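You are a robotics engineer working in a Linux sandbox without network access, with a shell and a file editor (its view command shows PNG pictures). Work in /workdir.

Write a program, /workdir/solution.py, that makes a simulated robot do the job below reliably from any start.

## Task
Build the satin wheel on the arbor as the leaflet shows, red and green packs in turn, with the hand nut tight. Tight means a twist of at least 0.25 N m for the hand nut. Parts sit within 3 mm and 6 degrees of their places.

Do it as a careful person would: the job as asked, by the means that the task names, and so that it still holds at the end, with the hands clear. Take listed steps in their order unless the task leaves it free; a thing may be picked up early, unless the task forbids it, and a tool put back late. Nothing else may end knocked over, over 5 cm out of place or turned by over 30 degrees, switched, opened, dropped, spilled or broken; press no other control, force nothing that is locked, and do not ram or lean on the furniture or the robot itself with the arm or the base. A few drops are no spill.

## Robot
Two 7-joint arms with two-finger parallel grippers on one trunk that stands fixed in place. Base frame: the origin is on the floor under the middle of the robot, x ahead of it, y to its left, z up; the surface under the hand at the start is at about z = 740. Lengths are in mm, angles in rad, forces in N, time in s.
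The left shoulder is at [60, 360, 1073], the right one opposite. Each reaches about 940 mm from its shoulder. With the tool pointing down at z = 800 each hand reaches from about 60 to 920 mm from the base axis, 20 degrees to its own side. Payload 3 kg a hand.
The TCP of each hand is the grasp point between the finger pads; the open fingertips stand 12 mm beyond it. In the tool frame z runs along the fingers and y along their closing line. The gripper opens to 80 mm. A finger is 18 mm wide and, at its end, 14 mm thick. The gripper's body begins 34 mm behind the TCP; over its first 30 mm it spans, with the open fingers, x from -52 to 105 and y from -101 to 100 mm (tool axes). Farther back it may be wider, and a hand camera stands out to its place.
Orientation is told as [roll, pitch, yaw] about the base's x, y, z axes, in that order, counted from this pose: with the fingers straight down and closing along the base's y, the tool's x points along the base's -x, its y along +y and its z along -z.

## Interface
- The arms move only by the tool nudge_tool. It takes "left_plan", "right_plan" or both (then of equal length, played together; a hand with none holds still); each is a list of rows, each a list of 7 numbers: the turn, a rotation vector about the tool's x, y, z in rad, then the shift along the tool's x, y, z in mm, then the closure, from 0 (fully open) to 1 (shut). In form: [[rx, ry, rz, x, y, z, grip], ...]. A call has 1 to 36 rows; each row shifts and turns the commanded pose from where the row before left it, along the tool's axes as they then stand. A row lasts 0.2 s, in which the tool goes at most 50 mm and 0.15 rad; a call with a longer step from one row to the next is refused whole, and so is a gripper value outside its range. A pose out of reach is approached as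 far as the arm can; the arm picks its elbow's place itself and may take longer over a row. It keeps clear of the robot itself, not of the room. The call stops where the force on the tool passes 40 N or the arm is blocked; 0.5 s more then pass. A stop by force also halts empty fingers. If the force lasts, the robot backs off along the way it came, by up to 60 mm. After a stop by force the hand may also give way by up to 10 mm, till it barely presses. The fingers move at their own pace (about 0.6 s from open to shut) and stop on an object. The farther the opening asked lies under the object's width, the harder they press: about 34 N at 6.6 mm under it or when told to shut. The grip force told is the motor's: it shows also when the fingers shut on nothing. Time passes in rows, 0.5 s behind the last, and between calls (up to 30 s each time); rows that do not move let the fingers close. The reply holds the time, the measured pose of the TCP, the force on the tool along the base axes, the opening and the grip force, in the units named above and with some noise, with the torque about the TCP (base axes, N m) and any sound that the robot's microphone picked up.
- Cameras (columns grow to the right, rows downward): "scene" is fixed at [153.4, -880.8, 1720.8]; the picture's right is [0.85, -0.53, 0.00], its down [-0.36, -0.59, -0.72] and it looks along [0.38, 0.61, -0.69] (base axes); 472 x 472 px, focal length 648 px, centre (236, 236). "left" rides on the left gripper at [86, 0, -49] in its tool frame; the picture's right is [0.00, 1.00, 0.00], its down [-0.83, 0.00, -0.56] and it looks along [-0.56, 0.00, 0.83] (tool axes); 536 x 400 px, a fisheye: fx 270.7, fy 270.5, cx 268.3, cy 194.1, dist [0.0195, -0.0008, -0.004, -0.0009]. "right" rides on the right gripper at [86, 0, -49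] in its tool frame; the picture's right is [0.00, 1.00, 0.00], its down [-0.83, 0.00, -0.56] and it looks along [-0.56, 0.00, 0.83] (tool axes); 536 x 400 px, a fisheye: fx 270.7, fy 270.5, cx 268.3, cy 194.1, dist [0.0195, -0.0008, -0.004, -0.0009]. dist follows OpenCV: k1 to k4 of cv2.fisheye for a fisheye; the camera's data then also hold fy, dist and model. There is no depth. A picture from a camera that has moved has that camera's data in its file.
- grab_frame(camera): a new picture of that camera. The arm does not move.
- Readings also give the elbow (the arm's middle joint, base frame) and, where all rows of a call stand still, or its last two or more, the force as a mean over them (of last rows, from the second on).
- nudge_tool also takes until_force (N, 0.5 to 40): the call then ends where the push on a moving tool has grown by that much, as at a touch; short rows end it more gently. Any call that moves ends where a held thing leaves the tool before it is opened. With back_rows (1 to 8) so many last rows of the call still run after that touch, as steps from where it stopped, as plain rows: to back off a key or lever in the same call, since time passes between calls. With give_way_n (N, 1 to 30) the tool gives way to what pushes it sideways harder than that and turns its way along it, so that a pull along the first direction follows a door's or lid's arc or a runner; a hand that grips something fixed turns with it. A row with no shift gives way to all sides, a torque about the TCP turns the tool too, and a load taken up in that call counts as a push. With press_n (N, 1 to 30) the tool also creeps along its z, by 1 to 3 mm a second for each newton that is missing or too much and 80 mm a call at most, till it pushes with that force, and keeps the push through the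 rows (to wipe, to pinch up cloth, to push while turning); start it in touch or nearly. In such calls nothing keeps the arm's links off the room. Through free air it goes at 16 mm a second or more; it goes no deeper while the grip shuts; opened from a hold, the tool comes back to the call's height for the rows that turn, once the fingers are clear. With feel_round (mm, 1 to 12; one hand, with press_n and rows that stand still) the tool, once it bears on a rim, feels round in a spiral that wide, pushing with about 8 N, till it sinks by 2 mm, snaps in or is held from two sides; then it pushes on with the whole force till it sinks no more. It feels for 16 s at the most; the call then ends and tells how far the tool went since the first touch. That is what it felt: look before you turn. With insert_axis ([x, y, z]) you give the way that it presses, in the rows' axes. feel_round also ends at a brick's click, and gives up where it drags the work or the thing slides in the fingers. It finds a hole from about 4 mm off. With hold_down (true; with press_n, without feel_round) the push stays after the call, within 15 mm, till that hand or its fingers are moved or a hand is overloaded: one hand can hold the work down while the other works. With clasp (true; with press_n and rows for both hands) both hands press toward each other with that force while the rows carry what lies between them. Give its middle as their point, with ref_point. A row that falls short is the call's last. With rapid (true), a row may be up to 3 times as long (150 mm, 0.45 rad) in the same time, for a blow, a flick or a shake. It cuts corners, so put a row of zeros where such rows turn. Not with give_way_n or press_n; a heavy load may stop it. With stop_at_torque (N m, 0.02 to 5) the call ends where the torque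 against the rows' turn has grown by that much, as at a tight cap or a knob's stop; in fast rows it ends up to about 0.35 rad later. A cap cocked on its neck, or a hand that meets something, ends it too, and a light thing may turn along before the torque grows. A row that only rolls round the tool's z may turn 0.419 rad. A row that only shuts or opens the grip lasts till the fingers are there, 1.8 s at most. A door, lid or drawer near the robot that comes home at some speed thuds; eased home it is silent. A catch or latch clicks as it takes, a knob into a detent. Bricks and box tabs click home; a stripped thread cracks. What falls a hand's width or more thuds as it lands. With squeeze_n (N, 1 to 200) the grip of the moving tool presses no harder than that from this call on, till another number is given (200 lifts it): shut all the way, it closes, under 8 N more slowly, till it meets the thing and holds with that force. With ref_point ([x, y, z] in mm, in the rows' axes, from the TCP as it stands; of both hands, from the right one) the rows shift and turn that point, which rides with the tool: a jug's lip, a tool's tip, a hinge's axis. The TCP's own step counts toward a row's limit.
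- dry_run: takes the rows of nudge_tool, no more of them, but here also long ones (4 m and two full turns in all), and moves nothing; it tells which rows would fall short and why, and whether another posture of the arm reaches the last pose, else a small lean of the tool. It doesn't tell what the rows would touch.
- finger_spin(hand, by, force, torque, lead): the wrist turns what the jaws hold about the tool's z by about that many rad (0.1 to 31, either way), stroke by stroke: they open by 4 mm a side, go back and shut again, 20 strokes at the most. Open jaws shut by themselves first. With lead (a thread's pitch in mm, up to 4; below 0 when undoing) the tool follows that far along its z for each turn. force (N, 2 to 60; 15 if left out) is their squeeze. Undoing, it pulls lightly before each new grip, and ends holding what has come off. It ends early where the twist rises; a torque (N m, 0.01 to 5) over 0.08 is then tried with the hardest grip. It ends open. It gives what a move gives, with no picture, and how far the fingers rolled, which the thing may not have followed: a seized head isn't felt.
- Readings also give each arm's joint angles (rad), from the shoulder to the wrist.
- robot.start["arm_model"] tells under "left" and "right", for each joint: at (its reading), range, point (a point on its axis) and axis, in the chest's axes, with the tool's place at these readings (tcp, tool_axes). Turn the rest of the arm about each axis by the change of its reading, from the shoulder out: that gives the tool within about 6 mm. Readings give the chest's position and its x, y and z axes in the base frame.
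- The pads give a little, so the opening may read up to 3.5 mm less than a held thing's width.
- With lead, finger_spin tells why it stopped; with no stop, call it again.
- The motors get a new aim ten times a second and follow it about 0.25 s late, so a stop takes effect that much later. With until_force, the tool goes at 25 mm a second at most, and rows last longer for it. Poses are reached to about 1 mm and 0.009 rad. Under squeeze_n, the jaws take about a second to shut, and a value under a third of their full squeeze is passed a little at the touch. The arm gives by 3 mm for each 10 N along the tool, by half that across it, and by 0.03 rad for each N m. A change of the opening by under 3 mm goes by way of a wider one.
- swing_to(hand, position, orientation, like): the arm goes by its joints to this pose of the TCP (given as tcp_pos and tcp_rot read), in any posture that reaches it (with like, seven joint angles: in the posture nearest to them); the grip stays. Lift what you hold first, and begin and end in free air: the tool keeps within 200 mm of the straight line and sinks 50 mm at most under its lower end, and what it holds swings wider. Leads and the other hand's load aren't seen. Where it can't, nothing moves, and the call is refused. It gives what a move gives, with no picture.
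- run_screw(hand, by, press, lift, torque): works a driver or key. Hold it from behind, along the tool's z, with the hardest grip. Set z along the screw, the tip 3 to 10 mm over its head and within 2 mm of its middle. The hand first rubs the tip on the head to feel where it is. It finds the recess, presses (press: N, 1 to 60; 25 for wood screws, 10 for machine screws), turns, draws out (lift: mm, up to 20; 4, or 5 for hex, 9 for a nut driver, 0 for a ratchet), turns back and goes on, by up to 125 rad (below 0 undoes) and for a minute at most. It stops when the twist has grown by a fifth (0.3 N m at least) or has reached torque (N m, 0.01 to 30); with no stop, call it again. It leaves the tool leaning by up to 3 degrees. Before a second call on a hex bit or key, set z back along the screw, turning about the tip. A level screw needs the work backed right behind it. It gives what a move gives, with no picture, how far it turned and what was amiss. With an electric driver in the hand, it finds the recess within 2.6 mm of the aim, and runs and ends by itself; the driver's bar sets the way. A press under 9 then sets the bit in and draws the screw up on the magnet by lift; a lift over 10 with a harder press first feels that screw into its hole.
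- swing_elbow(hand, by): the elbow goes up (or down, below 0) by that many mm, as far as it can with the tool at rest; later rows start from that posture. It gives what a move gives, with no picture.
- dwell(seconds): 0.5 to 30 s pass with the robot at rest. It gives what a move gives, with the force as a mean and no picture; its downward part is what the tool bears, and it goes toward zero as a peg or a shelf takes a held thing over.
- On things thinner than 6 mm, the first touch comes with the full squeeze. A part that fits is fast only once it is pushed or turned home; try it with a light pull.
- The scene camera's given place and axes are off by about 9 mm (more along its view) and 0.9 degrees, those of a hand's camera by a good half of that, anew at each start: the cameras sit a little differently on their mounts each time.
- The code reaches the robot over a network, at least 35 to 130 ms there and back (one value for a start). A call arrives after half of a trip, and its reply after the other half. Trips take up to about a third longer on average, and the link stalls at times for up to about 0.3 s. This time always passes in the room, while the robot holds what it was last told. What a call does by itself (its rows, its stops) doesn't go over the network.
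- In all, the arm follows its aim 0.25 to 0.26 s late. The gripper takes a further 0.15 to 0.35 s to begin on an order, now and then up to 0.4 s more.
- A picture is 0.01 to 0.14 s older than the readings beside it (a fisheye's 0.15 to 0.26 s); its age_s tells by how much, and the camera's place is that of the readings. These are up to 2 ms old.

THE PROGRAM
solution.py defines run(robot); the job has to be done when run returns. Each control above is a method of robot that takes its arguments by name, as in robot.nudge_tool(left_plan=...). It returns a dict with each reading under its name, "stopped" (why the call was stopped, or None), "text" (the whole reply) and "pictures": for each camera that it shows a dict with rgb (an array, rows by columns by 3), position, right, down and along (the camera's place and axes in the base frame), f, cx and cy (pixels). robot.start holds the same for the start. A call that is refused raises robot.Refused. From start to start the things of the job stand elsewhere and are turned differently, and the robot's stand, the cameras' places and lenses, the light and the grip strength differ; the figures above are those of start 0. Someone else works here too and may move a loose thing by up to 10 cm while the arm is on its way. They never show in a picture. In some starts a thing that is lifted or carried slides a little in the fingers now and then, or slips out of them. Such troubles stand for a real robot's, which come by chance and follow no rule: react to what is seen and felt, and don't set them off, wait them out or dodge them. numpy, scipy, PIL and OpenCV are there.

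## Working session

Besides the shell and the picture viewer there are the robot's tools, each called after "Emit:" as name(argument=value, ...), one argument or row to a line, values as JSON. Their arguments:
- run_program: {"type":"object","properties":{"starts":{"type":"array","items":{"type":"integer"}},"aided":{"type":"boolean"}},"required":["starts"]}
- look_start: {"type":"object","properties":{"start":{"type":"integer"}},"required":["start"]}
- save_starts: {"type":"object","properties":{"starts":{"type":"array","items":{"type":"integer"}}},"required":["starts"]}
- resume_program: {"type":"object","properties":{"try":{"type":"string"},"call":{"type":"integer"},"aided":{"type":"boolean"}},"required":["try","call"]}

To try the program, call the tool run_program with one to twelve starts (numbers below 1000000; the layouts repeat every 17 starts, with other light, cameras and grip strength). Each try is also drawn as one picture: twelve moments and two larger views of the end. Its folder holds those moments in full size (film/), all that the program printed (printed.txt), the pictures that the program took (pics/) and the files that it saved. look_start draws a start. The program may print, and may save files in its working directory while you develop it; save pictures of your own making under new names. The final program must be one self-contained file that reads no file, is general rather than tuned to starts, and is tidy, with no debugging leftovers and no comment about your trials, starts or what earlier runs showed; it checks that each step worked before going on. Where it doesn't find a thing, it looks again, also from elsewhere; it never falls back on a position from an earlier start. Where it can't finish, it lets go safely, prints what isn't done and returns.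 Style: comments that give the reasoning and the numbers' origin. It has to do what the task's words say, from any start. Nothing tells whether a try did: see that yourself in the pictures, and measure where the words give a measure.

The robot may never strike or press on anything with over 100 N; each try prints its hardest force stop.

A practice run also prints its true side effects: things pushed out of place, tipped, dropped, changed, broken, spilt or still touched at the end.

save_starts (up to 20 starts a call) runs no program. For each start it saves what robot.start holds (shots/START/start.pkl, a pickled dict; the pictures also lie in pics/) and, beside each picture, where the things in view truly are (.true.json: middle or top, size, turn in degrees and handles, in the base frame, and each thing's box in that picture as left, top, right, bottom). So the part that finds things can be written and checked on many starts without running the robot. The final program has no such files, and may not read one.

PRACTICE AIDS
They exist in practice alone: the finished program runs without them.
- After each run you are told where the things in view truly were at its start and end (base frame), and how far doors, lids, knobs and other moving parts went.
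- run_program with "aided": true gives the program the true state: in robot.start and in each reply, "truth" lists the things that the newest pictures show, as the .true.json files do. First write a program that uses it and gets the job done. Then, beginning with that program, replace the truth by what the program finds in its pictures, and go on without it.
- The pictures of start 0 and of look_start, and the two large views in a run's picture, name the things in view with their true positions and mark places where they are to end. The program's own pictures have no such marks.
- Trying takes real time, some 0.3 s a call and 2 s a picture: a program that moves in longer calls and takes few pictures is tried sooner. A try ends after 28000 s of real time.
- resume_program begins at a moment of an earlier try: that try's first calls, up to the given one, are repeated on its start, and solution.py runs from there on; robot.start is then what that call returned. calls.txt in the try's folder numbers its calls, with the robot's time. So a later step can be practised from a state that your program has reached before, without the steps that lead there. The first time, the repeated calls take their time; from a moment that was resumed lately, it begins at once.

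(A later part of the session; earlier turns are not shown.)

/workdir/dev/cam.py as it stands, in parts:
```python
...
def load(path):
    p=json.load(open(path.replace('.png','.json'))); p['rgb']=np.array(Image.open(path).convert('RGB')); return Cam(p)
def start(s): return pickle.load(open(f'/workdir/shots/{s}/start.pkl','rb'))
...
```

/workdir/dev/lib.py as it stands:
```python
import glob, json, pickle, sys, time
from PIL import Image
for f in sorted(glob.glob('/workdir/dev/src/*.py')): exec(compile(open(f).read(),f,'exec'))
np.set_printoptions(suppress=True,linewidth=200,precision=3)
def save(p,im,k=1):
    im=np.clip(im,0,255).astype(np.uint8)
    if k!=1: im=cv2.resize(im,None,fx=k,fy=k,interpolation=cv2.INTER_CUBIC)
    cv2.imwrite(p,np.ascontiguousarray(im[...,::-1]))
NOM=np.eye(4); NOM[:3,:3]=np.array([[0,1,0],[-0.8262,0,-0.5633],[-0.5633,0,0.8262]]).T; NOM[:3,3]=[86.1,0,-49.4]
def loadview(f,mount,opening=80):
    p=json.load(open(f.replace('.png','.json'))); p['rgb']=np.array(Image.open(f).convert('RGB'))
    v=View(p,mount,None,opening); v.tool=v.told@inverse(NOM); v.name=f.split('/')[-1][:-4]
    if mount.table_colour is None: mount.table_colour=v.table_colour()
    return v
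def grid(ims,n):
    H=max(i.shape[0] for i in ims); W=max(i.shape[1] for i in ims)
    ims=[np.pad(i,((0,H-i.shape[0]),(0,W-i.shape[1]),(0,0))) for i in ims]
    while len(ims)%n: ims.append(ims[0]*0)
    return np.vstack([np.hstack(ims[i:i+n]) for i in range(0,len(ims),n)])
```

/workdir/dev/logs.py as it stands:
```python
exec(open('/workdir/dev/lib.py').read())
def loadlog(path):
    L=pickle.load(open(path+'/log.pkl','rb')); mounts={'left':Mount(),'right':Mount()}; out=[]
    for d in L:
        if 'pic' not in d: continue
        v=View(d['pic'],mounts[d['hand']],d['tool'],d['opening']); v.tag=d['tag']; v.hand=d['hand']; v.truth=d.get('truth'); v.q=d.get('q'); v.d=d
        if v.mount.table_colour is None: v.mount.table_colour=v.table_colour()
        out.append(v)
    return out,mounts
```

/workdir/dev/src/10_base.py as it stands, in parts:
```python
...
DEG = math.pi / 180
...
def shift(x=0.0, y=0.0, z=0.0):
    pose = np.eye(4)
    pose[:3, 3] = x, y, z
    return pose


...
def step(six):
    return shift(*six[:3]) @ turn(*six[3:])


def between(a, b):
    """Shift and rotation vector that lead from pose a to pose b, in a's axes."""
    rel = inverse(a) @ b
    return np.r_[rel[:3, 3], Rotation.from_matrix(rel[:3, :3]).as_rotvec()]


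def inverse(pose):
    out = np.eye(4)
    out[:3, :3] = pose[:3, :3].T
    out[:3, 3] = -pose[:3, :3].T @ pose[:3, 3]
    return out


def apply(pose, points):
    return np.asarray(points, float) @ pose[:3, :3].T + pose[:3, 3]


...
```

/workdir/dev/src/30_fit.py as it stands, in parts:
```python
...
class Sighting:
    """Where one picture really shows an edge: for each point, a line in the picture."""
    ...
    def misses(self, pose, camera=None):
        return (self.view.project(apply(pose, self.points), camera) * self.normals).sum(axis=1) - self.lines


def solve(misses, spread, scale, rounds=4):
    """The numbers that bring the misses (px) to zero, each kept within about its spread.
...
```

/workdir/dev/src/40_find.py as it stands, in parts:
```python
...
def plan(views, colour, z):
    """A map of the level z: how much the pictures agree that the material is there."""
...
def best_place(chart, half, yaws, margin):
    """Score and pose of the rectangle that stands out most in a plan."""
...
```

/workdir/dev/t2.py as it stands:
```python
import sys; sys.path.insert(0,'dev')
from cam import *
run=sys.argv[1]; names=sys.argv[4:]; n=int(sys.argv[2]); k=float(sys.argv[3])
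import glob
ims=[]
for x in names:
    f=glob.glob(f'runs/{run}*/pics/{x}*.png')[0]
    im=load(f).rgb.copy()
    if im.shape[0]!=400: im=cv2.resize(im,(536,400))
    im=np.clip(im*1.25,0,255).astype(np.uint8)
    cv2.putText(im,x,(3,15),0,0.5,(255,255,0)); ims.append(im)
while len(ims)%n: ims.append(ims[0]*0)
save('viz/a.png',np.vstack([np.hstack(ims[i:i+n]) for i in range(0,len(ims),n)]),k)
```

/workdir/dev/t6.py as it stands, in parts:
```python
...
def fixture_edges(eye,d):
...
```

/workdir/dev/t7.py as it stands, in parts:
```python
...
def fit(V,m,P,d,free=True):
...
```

```bash
cd /workdir && cat > dev/t10.py <<'EOF'
exec(open('dev/logs.py').read())
for st in (1,2,0,4):
    A,ms=loadlog(f'runs/006_start{st}')
    for h in ('left','right'):
        V=[v for v in A if v.hand==h]
        if st!=1 and h=='right': continue
        f=lambda x: np.concatenate([between(v.told,shift(*x[6:9])@v.tool@NOM@step(x[:6]))*[1,1,1,300,300,300] for v in V])
        r=least_squares(f,np.zeros(9),loss='soft_l1',f_scale=0.2)
        print(st,h,r.x)
        for v in V:
            T=v.told@inverse(NOM@step(r.x[:6])); print('  ',v.tag,v.tool[:3,3].round(0),(T[:3,3]-v.tool[:3,3]).round(2),(Rotation.from_matrix(T[:3,:3]@v.tool[:3,:3].T).as_rotvec()*1e3).round(1),v.q)
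print(A[3].d['pic'].keys(),[(k,x) for k,x in A[3].d['pic'].items() if k!='rgb'])
EOF
python3 dev/t10.py
```

```text
1 left [-0.012 -0.295  2.948  0.001  0.001 -0.    -0.761  0.445  0.159]
   start [ 579.  178. 1156.] [-0.82  0.51  0.4 ] [ 0.4  0.  -0.2] [0.248, -0.038, 0.089, 1.894, 0.003, 1.285, 0.335]
   survey [ 479.  132. 1011.] [-0.6   0.23  0.03] [ 0.2 -0.3  0.1] [0.318, -0.136, 0.178, 2.389, 0.031, 0.887, 0.475]
   survey [ 718.  131. 1010.] [-0.82  0.51  0.1 ] [ 0.3  0.  -0.2] [0.25, 0.515, 0.106, 1.503, -0.058, 1.127, 0.367]
   survey [ 742.  426. 1009.] [-0.82  0.62  0.41] [ 0.6 -0.1 -0.3] [-0.091, 0.471, -0.007, 1.569, 0.003, 1.1, -0.099]
   survey [ 480.  431. 1012.] [-0.61  0.42  0.22] [ 0.4 -0.2 -0.1] [-0.126, -0.288, -0.042, 2.548, -0.016, 0.881, -0.157]
   cal [773.  37. 915.] [-0.62  0.34  0.54] [ 0.1 -1.4  0.9] [0.372, 0.965, 0.094, 0.981, -0.077, 1.196, 1.6]
   cal [729.  55. 915.] [-0.85  0.59  0.15] [ 0.1 -0.3  0.7] [0.182, 0.78, 0.34, 1.353, -0.279, 1.056, 0.143]
   cal [626. 105. 935.] [-0.83  0.49  0.12] [ 1.3 -0.2 -0.5] [0.099, 0.304, 0.26, 2.274, -0.494, 0.059, 0.387]
   cal [712.  64. 927.] [-0.99  0.37 -0.01] [ 0.7 -0.3  0.2] [0.258, 1.03, 0.358, 0.831, -0.279, 1.665, 0.103]
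   cal [771.  39. 915.] [-0.55  0.41 -0.05] [ 2.6 -0.  -0.2] [0.127, 1.026, 0.553, 0.988, -0.499, 1.244, -1.382]
   cal [750. 100. 924.] [-0.79  0.51 -0.03] [ 1.2 -0.8 -0.5] [0.003, 1.15, 0.719, 0.77, -0.396, 1.62, -2.311]
   cal [754.  47. 915.] [-0.86  0.65 -0.1 ] [ 1.6 -0.2 -0.6] [-0.051, 1.026, 0.803, 1.143, -0.703, 1.243, -2.854]
1 right [-0.043 -0.025  0.191  0.001  0.001 -0.     0.395 -0.025  0.519]
   start [ 550. -323. 1083.] [0.22 0.16 0.19] [ 0.5 -0.1 -0. ] [0.003, -0.175, 0.068, 2.238, 0.014, 1.079, 0.065]
   survey [ 479. -131. 1009.] [ 0.63 -0.02  0.72] [ 0.7 -0.5 -0. ] [0.159, -0.138, 0.337, 2.389, 0.059, 0.883, 0.456]
   survey [ 719. -131. 1009.] [ 0.52 -0.13  0.8 ] [ 0.7 -0.3 -0.1] [0.138, 0.529, 0.246, 1.497, -0.136, 1.131, 0.41]
   survey [ 740. -429. 1011.] [0.31 0.19 0.27] [0.5 0.  0.2] [-0.202, 0.469, 0.124, 1.574, -0.063, 1.103, -0.065]
   survey [ 481. -431. 1008.] [ 0.43 -0.03  0.72] [ 0.3 -0.5  0.1] [-0.255, -0.283, 0.086, 2.552, 0.031, 0.871, -0.192]
   cal [753.  30. 917.] [ 0.37 -0.08  0.42] [ 0.8  1.  -0.7] [0.403, 1.065, 0.236, 0.813, -0.211, 1.279, 1.639]
   cal [732.  14. 914.] [ 0.29 -0.19  0.44] [-0.8  0.1  0.1] [0.218, 0.956, 0.489, 1.094, -0.431, 1.185, 0.178]
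   cal [632. -40. 936.] [ 0.43 -0.29  0.43] [0.8 0.3 0.3] [0.066, 0.401, 0.386, 2.131, -0.661, 0.145, 0.51]
   cal [684. -12. 924.] [0.34 0.13 0.67] [-0.3 -0.3 -0.1] [0.278, 1.054, 0.497, 0.836, -0.391, 1.677, 0.133]
   cal [754.  28. 915.] [0.47 0.1  0.47] [ 2.1 -1.5 -0.1] [0.239, 1.152, 0.642, 0.777, -0.593, 1.351, -1.396]
   cal [724. -44. 925.] [ 0.22 -0.01  0.53] [-0.  -1.5  0.2] [0.04, 1.157, 0.813, 0.808, -0.478, 1.613, -2.283]
   cal [754.  27. 913.] [0.52 0.1  0.52] [1.1 0.  0.5] [0.171, 1.204, 0.833, 0.778, -0.78, 1.386, -2.923]
2 left [-0.011 -0.253  0.483  0.001 -0.001  0.    -0.711  0.383  0.096]
   start [ 513.  302. 1125.] [-0.87  0.45  0.34] [ 0.  -0.   0.4] [0.042, -0.312, 0.077, 2.264, 0.026, 1.189, 0.106]
   survey [ 480.  131. 1010.] [-0.67  0.43  0.04] [-0.  -0.   0.2] [0.185, -0.138, 0.311, 2.388, 0.054, 0.885, 0.459]
   survey [ 720.  129. 1009.] [-0.46  0.11  0.16] [ 0.  -0.2 -0. ] [0.159, 0.531, 0.223, 1.491, -0.124, 1.134, 0.407]
   survey [ 741.  432. 1012.] [-0.78  0.5  -0.09] [-0.1  0.4 -0. ] [-0.188, 0.471, 0.099, 1.567, -0.051, 1.107, -0.075]
   survey [ 479.  430. 1010.] [-1.04  0.11  0.29] [-0.2 -0.6  0.1] [-0.23, -0.29, 0.066, 2.555, 0.024, 0.874, -0.183]
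   cal [715. -26. 913.] [-0.71  0.29  0.24] [-0.3  1.3  0.5] [0.367, 0.871, 0.255, 1.178, -0.218, 1.121, 1.67]
   cal [680.  -1. 916.] [-0.79  0.39  0.05] [-1.7 -1.  -0.6] [0.11, 0.764, 0.548, 1.459, -0.428, 1.035, 0.222]
   cal [577.  55. 936.] [-0.61  0.48  0.32] [-0.1  0.4  0.5] [0.038, 0.274, 0.405, 2.32, -0.691, 0.07, 0.555]
   cal [680.  -2. 923.] [-0.57  0.47  0.07] [ 0.2  0.4 -0.1] [0.309, 1.082, 0.506, 0.787, -0.412, 1.7, 0.134]
   cal [717. -25. 916.] [-0.79  0.34  0.03] [-1.2  0.4 -1. ] [0.079, 1.004, 0.754, 1.148, -0.66, 1.22, -1.297]
   cal [719.  30. 925.] [-0.81  0.59  0.03] [-0.   0.2  0.2] [0.058, 1.201, 0.881, 0.759, -0.545, 1.649, -2.271]
   cal [701. -14. 915.] [-0.74  0.22  0.01] [-0.8 -0.9 -0.6] [-0.075, 1.042, 0.965, 1.264, -0.845, 1.25, -2.779]
0 left [ 0.146 -0.169  0.606 -0.    -0.001 -0.     0.415 -0.663  0.116]
   start [ 599.  224. 1072.] [ 0.49 -0.59 -0.11] [0.8 0.1 0.1] [0.159, 0.024, 0.089, 2.037, -0.002, 1.08, 0.248]
   survey [ 479.  130. 1010.] [ 0.41 -0.66  0.13] [ 0.9 -0.3  0.5] [0.279, -0.134, 0.222, 2.388, 0.038, 0.885, 0.473]
   survey [ 720.  130. 1010.] [ 0.71 -0.59  0.03] [ 0.9 -0.3  0.2] [0.223, 0.525, 0.143, 1.489, -0.079, 1.133, 0.38]
   survey [ 741.  430. 1009.] [ 0.31 -0.43 -0.08] [ 0.6 -0.2 -0.1] [-0.124, 0.471, 0.024, 1.571, -0.012, 1.1, -0.096]
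   survey [ 480.  431. 1009.] [ 0.61 -0.43  0.13] [ 0.8 -0.3  0.9] [-0.159, -0.284, -0.009, 2.553, -0.003, 0.873, -0.164]
   cal [663. -19. 916.] [ 0.52 -0.73  0.14] [-0.9 -1.7 -0.1] [0.37, 0.682, 0.241, 1.497, -0.182, 0.984, 1.672]
   cal [625.   4. 916.] [ 0.35 -0.67 -0.3 ] [ 0.7 -1.4 -0.1] [0.098, 0.6, 0.536, 1.726, -0.377, 0.913, 0.227]
   cal [552.  48. 929.] [ 0.45 -0.75  0.28] [-0.5 -0.5 -0.3] [-0.833, 1.196, 1.508, 2.231, -1.627, 1.04, -3.641]
   cal [552.  48. 929.] [ 0.36 -0.76  0.28] [-0.5 -0.6 -0.4] [-0.833, 1.196, 1.508, 2.231, -1.627, 1.04, -3.641]
   cal [552.  48. 929.] [ 0.35 -0.76  0.28] [-0.5 -0.6 -0.4] [-0.833, 1.196, 1.508, 2.231, -1.627, 1.04, -3.641]
   cal [552.  48. 929.] [ 0.46 -0.76  0.28] [-0.6 -0.5 -0.4] [-0.833, 1.196, 1.508, 2.231, -1.627, 1.04, -3.641]
   cal [552.  48. 929.] [ 0.35 -0.76  0.28] [-0.5 -0.6 -0.4] [-0.833, 1.196, 1.508, 2.231, -1.627, 1.04, -3.641]
4 left [-0.082 -0.319  7.061  0.001 -0.001  0.    -0.743  0.703  0.319]
   start [ 432.  379. 1058.] [-0.61  0.91  0.12] [ 0.5 -0.1  0. ] [-0.099, -0.531, 0.047, 2.628, 0.028, 1.044, -0.073]
   survey [ 480.  129. 1006.] [-0.91  0.83  0.42] [ 0.4 -0.1  0.4] [0.089, -0.131, 0.41, 2.389, 0.068, 0.874, 0.452]
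   survey [ 718.  128. 1012.] [-0.81  0.4   0.32] [ 0.4 -0.1  0. ] [0.094, 0.534, 0.311, 1.491, -0.171, 1.143, 0.435]
   survey [ 742.  431. 1011.] [-1.01  0.81  0.33] [ 0.4 -0.2  0.1] [-0.253, 0.478, 0.182, 1.562, -0.093, 1.108, -0.051]
   survey [ 480.  430. 1007.] [-0.71  0.4   0.33] [ 0.5 -0.2 -0. ] [-0.358, -0.286, 0.192, 2.553, 0.07, 0.871, -0.22]
   cal [665. 133. 916.] [-0.28  0.9   0.21] [ 0.5 -0.5  1.2] [0.01, 0.506, 0.384, 1.82, -0.239, 0.864, 1.724]
   cal [631. 151. 915.] [-0.6   0.61  0.38] [-0.1 -1.4 -0.6] [-0.276, 0.464, 0.665, 1.983, -0.389, 0.819, 0.253]
   cal [520. 188. 935.] [-0.68  0.7   0.24] [-0.5 -0.8 -1.1] [-0.48, -0.002, 0.791, 2.728, -0.213, -0.11, 0.175]
   cal [594. 161. 931.] [-0.63  0.58  0.16] [-0.8 -1.1 -0.6] [1.665, 1.55, -1.686, 2.115, 1.583, 1.573, 2.075]
   cal [594. 161. 931.] [-0.75  0.68  0.38] [ 0.4 -1.7  1.4] [1.665, 1.55, -1.686, 2.114, 1.581, 1.573, 2.075]
   cal [594. 161. 931.] [-0.74  0.68  0.38] [ 0.5 -1.7  1.3] [1.665, 1.55, -1.686, 2.114, 1.581, 1.573, 2.075]
   cal [594. 161. 931.] [-0.74  0.68  0.38] [ 0.5 -1.7 -0.6] [1.665, 1.55, -1.686, 2.114, 1.581, 1.573, 2.075]
dict_keys(['position', 'right', 'down', 'along', 'f', 'cx', 'cy', 'fy', 'dist', 'model', 'age_s', 'rgb']) [('position', array([ 635.2,  128.2, 1056.2])), ('right', array([0.001, 1.   , 0.   ])), ('down', array([ 0.827, -0.001,  0.563])), ('along', array([ 0.563, -0.   , -0.827])), ('f', 270.7), ('cx', 268.3), ('cy', 194.1), ('fy', 270.5), ('dist', array([ 0.019, -0.001, -0.004, -0.001])), ('model', 'fisheye'), ('age_s', 0.227)]
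```

```bash
cd /workdir && cat > dev/t9.py <<'EOF'
exec(open('dev/t7.py').read().split("if __name__=='__main__':\n  for st")[0])
for st,h in ((1,'left'),(1,'right'),(2,'left')):
  for mode in 'AB':
    A,ms=loadlog(f'runs/006_start{st}'); m=ms[h]
    sc,P=best_place(plan([v for v in A if v.tag!='cal'],'grey',748),(60,60),np.arange(-45,45,7.5)*DEG,20)
    V=[v for v in A if v.tag=='cal' and v.hand==h]
    if mode=='B':
        v0=[v for v in A if v.tag=='start' and v.hand==h][0]; M=inverse(v0.tool)@v0.told
        for v in V: v.told=v.tool@M
    V=[V[i] for i in (0,1,3,4,5,6)]
    P,d=fit(V,m,P,np.array([59.7,8.5,44.3,20.1,135,4.95]))
    S=[[Sighting(v,P,e,[],2) for e in fixture_edges(apply(inverse(P),v.eye),d)] for v in V]
    o=[]
    for ss in S:
        f=lambda x: np.concatenate([s.misses(P@shift(*x)) for s in ss])
        x,se=solve(f,np.r_[3,3,3.],0.4); o.append(x)
    print(mode,np.array(o).T)
EOF
python3 dev/t9.py | cut -c1-250 | sed 's/np.float64//g'
```

```text
[ -7.481  -3.569 -14.69   -3.807  -0.064  -5.492] [769.35  30.47 740.  ] 0.019626457727917955 [ 58.854  10.133  43.739  20.133 134.275   4.972]
    [0.119 0.274 0.155 0.001 0.001 0.001 0.032 0.04  0.001 0.001 0.092 0.379 0.333 0.039 0.28  0.042] [(373, (0.3)), (304, (0.16)), (275, (0.16)), (126, (0.23))]
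A [[ 0.073 -0.2   -0.265 -0.231 -0.115 -0.037]
 [ 0.105  0.167  0.085 -0.433 -0.255 -0.018]
 [-0.036  0.183  0.366 -0.411 -0.174 -0.422]]
[ -7.712  -2.803 -13.655  -2.84   -2.145  -4.453] [769.825  29.827 740.   ] -0.1567414790964137 [ 58.693  10.651  44.101  20.074 134.415   4.985]
    [0.122 0.283 0.155 0.001 0.001 0.001 0.033 0.04  0.001 0.001 0.094 0.386 0.342 0.039 0.288 0.043] [(370, (0.34)), (304, (0.16)), (275, (0.18)), (126, (0.23))]
B [[ 0.103 -0.085 -0.069 -0.288 -0.073  0.357]
 [ 0.273  0.097  0.056 -0.531 -0.135 -0.122]
 [-0.293 -0.029  0.277 -0.499 -0.057 -0.161]]
[ 1.097 -0.987  4.248  0.856 -1.58   5.489] [770.591  30.125 740.   ] 0.11388993230280339 [ 59.273   9.707  44.216  20.223 135.025   4.921]
    [0.101 0.247 0.148 0.001 0.001 0.001 0.036 0.033 0.001 0.001 0.081 0.398 0.35  0.035 0.293 0.037] [(370, (0.32)), (297, (0.17)), (273, (0.22)), (124, (0.21))]
A [[ 0.013 -0.219  0.29  -0.098 -0.153  0.032]
 [ 0.065 -0.138  0.108  0.226  0.393  0.002]
 [ 0.011  0.126 -0.162 -0.352 -0.329  0.165]]
[ 0.687 -0.932  4.355  0.517 -1.365  2.557] [770.022  30.116 740.   ] 0.26419650184781496 [ 58.888  10.755  44.791  20.12  135.094   4.904]
    [0.102 0.247 0.151 0.001 0.001 0.001 0.037 0.035 0.001 0.001 0.082 0.404 0.355 0.035 0.296 0.037] [(365, (0.3)), (298, (0.17)), (273, (0.29)), (123, (0.25))]
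B [[ 0.032 -0.121  0.091 -0.028 -0.132 -0.031]
 [ 0.05  -0.053  0.023 -0.058  0.443  0.019]
 [ 0.064  0.223 -0.237 -0.169 -0.383  0.113]]
[-0.363 -1.818 -4.728 -3.1    6.32  12.701] [719.223 -19.75  740.   ] -0.13211162892947437 [ 59.257  10.204  44.348  20.13  135.264   4.972]
    [0.119 0.262 0.159 0.001 0.001 0.001 0.029 0.037 0.001 0.001 0.097 0.343 0.268 0.036 0.236 0.037] [(332, (0.32)), (303, (0.1)), (276, (0.16)), (125, (0.16))]
A [[-0.094  0.16   0.219 -0.071 -0.099  0.128]
 [-0.113 -0.116 -0.04  -0.121 -0.009 -0.085]
 [ 0.136 -0.085 -0.148 -0.23  -0.076  0.11 ]]
[-0.947 -1.924 -3.438 -6.134  7.18  10.563] [719.996 -19.985 740.   ] 0.10809277717499458 [ 58.89   10.733  44.362  20.064 134.792   4.985]
    [0.119 0.262 0.157 0.001 0.001 0.001 0.029 0.038 0.001 0.001 0.095 0.335 0.267 0.036 0.235 0.038] [(329, (0.25)), (302, (0.13)), (276, (0.18)), (125, (0.14))]
B [[-0.022 -0.082 -0.08  -0.042 -0.065 -0.084]
 [-0.106  0.123  0.017 -0.059 -0.101  0.117]
 [-0.141  0.138  0.17  -0.129 -0.043 -0.01 ]]
```

```bash
cd /workdir && python3 - <<'EOF'
import pickle,numpy as np
s=pickle.load(open('shots/0/start.pkl','rb'))
print(s.keys()); print(s['arm_model']['left']['range'])
import json,glob
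for st in range(17):
    T={}
    for f in glob.glob(f'shots/{st}/pics/*.true.json'):
        for t in json.load(open(f))['things']: T[(t['name'],tuple(t['centre']))]=t
    print(st,len(T),[(t['name'][:5],t['centre'],t['yaw'],t['tilt'],t['size']) for t in T.values() if t['tilt'] or t['foot_top_z'][0]>741])
print(open('runs/006_start1/calls.txt').read()[:600])
EOF
ls runs/006_start1
```

```text
dict_keys(['stopped', 'text', 'clock', 'left_tcp_pos', 'left_tcp_rot', 'left_wrist_force', 'left_moment', 'left_grip_width', 'left_gripper_force', 'left_joint angles', 'left_elbow', 'right_tcp_pos', 'right_tcp_rot', 'right_wrist_force', 'right_moment', 'right_grip_width', 'right_gripper_force', 'right_joint angles', 'right_elbow', 'chest position', 'chest axes', 'pictures', 'arm_model'])
[[-2.86234, 2.86234], [-1.72788, 1.72788], [-2.86234, 2.86234], [0.10472, 3.03687], [-2.86234, 2.86234], [-0.57596, 3.12414], [-3.64774, 2.07694]]
0 15 []
1 14 [('red f', [759.0, 416.0, 768.0], -43.0, 20, [60.0, 16.0, 39.0])]
2 15 [('green', [677.0, -255.0, 768.0], 162.0, 0, [60.0, 16.0, 39.0])]
3 15 []
4 15 [('green', [595.0, -100.0, 768.0], 72.0, 0, [60.0, 16.0, 39.0])]
5 15 []
6 15 [('green', [632.0, -207.0, 768.0], -176.0, 0, [60.0, 16.0, 39.0])]
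7 15 []
8 15 [('red f', [542.0, 283.0, 767.0], 144.0, 14, [60.0, 16.0, 39.0])]
9 15 []
10 15 [('green', [637.0, -304.0, 768.0], 137.0, 0, [60.0, 16.0, 39.0])]
11 15 []
12 15 [('red f', [483.0, 259.0, 748.0], -82.0, 90, [60.0, 16.0, 39.0]), ('green', [592.0, -217.0, 767.0], -179.0, 15, [60.0, 16.0, 39.0])]
13 14 []
14 15 []
15 15 [('green', [552.0, -186.0, 748.0], 100.0, 90, [60.0, 16.0, 39.0])]
16 15 []
1 2.4 s nudge_tool
2 4.5 s nudge_tool
3 4.6 s grab_frame
4 7.0 s nudge_tool
5 7.1 s grab_frame
6 9.7 s nudge_tool
7 9.7 s grab_frame
8 12.1 s nudge_tool
9 12.2 s grab_frame
10 13.4 s nudge_tool
11 17.1 s nudge_tool
12 17.2 s grab_frame
13 19.6 s nudge_tool
14 19.9 s grab_frame
15 22.4 s nudge_tool
16 22.5 s grab_frame
17 24.9 s nudge_tool
18 24.9 s grab_frame
19 26.1 s nudge_tool
20 30.5 s nudge_tool
21 30.6 s grab_frame
22 34.2 s nudge_tool
23 34.3 s grab_frame
24 36.3 s nudge_tool
25 36.4 s grab_frame
26 39.0 s nudge_tool
27 39.1 s grab_frame
28 42.7 s nudge_tool
29 42.7 s grab_frame
30 45.3
calls.txt
film
film.png
log.pkl
pics
printed.txt
solution.py
```

```bash
cd /workdir && python3 dev/t2.py 004 4 1 032 037 042 047 052 057 063 065 070 075 080 085 087 090 095 097 099 102 105 107
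```

```text
(no output)
```

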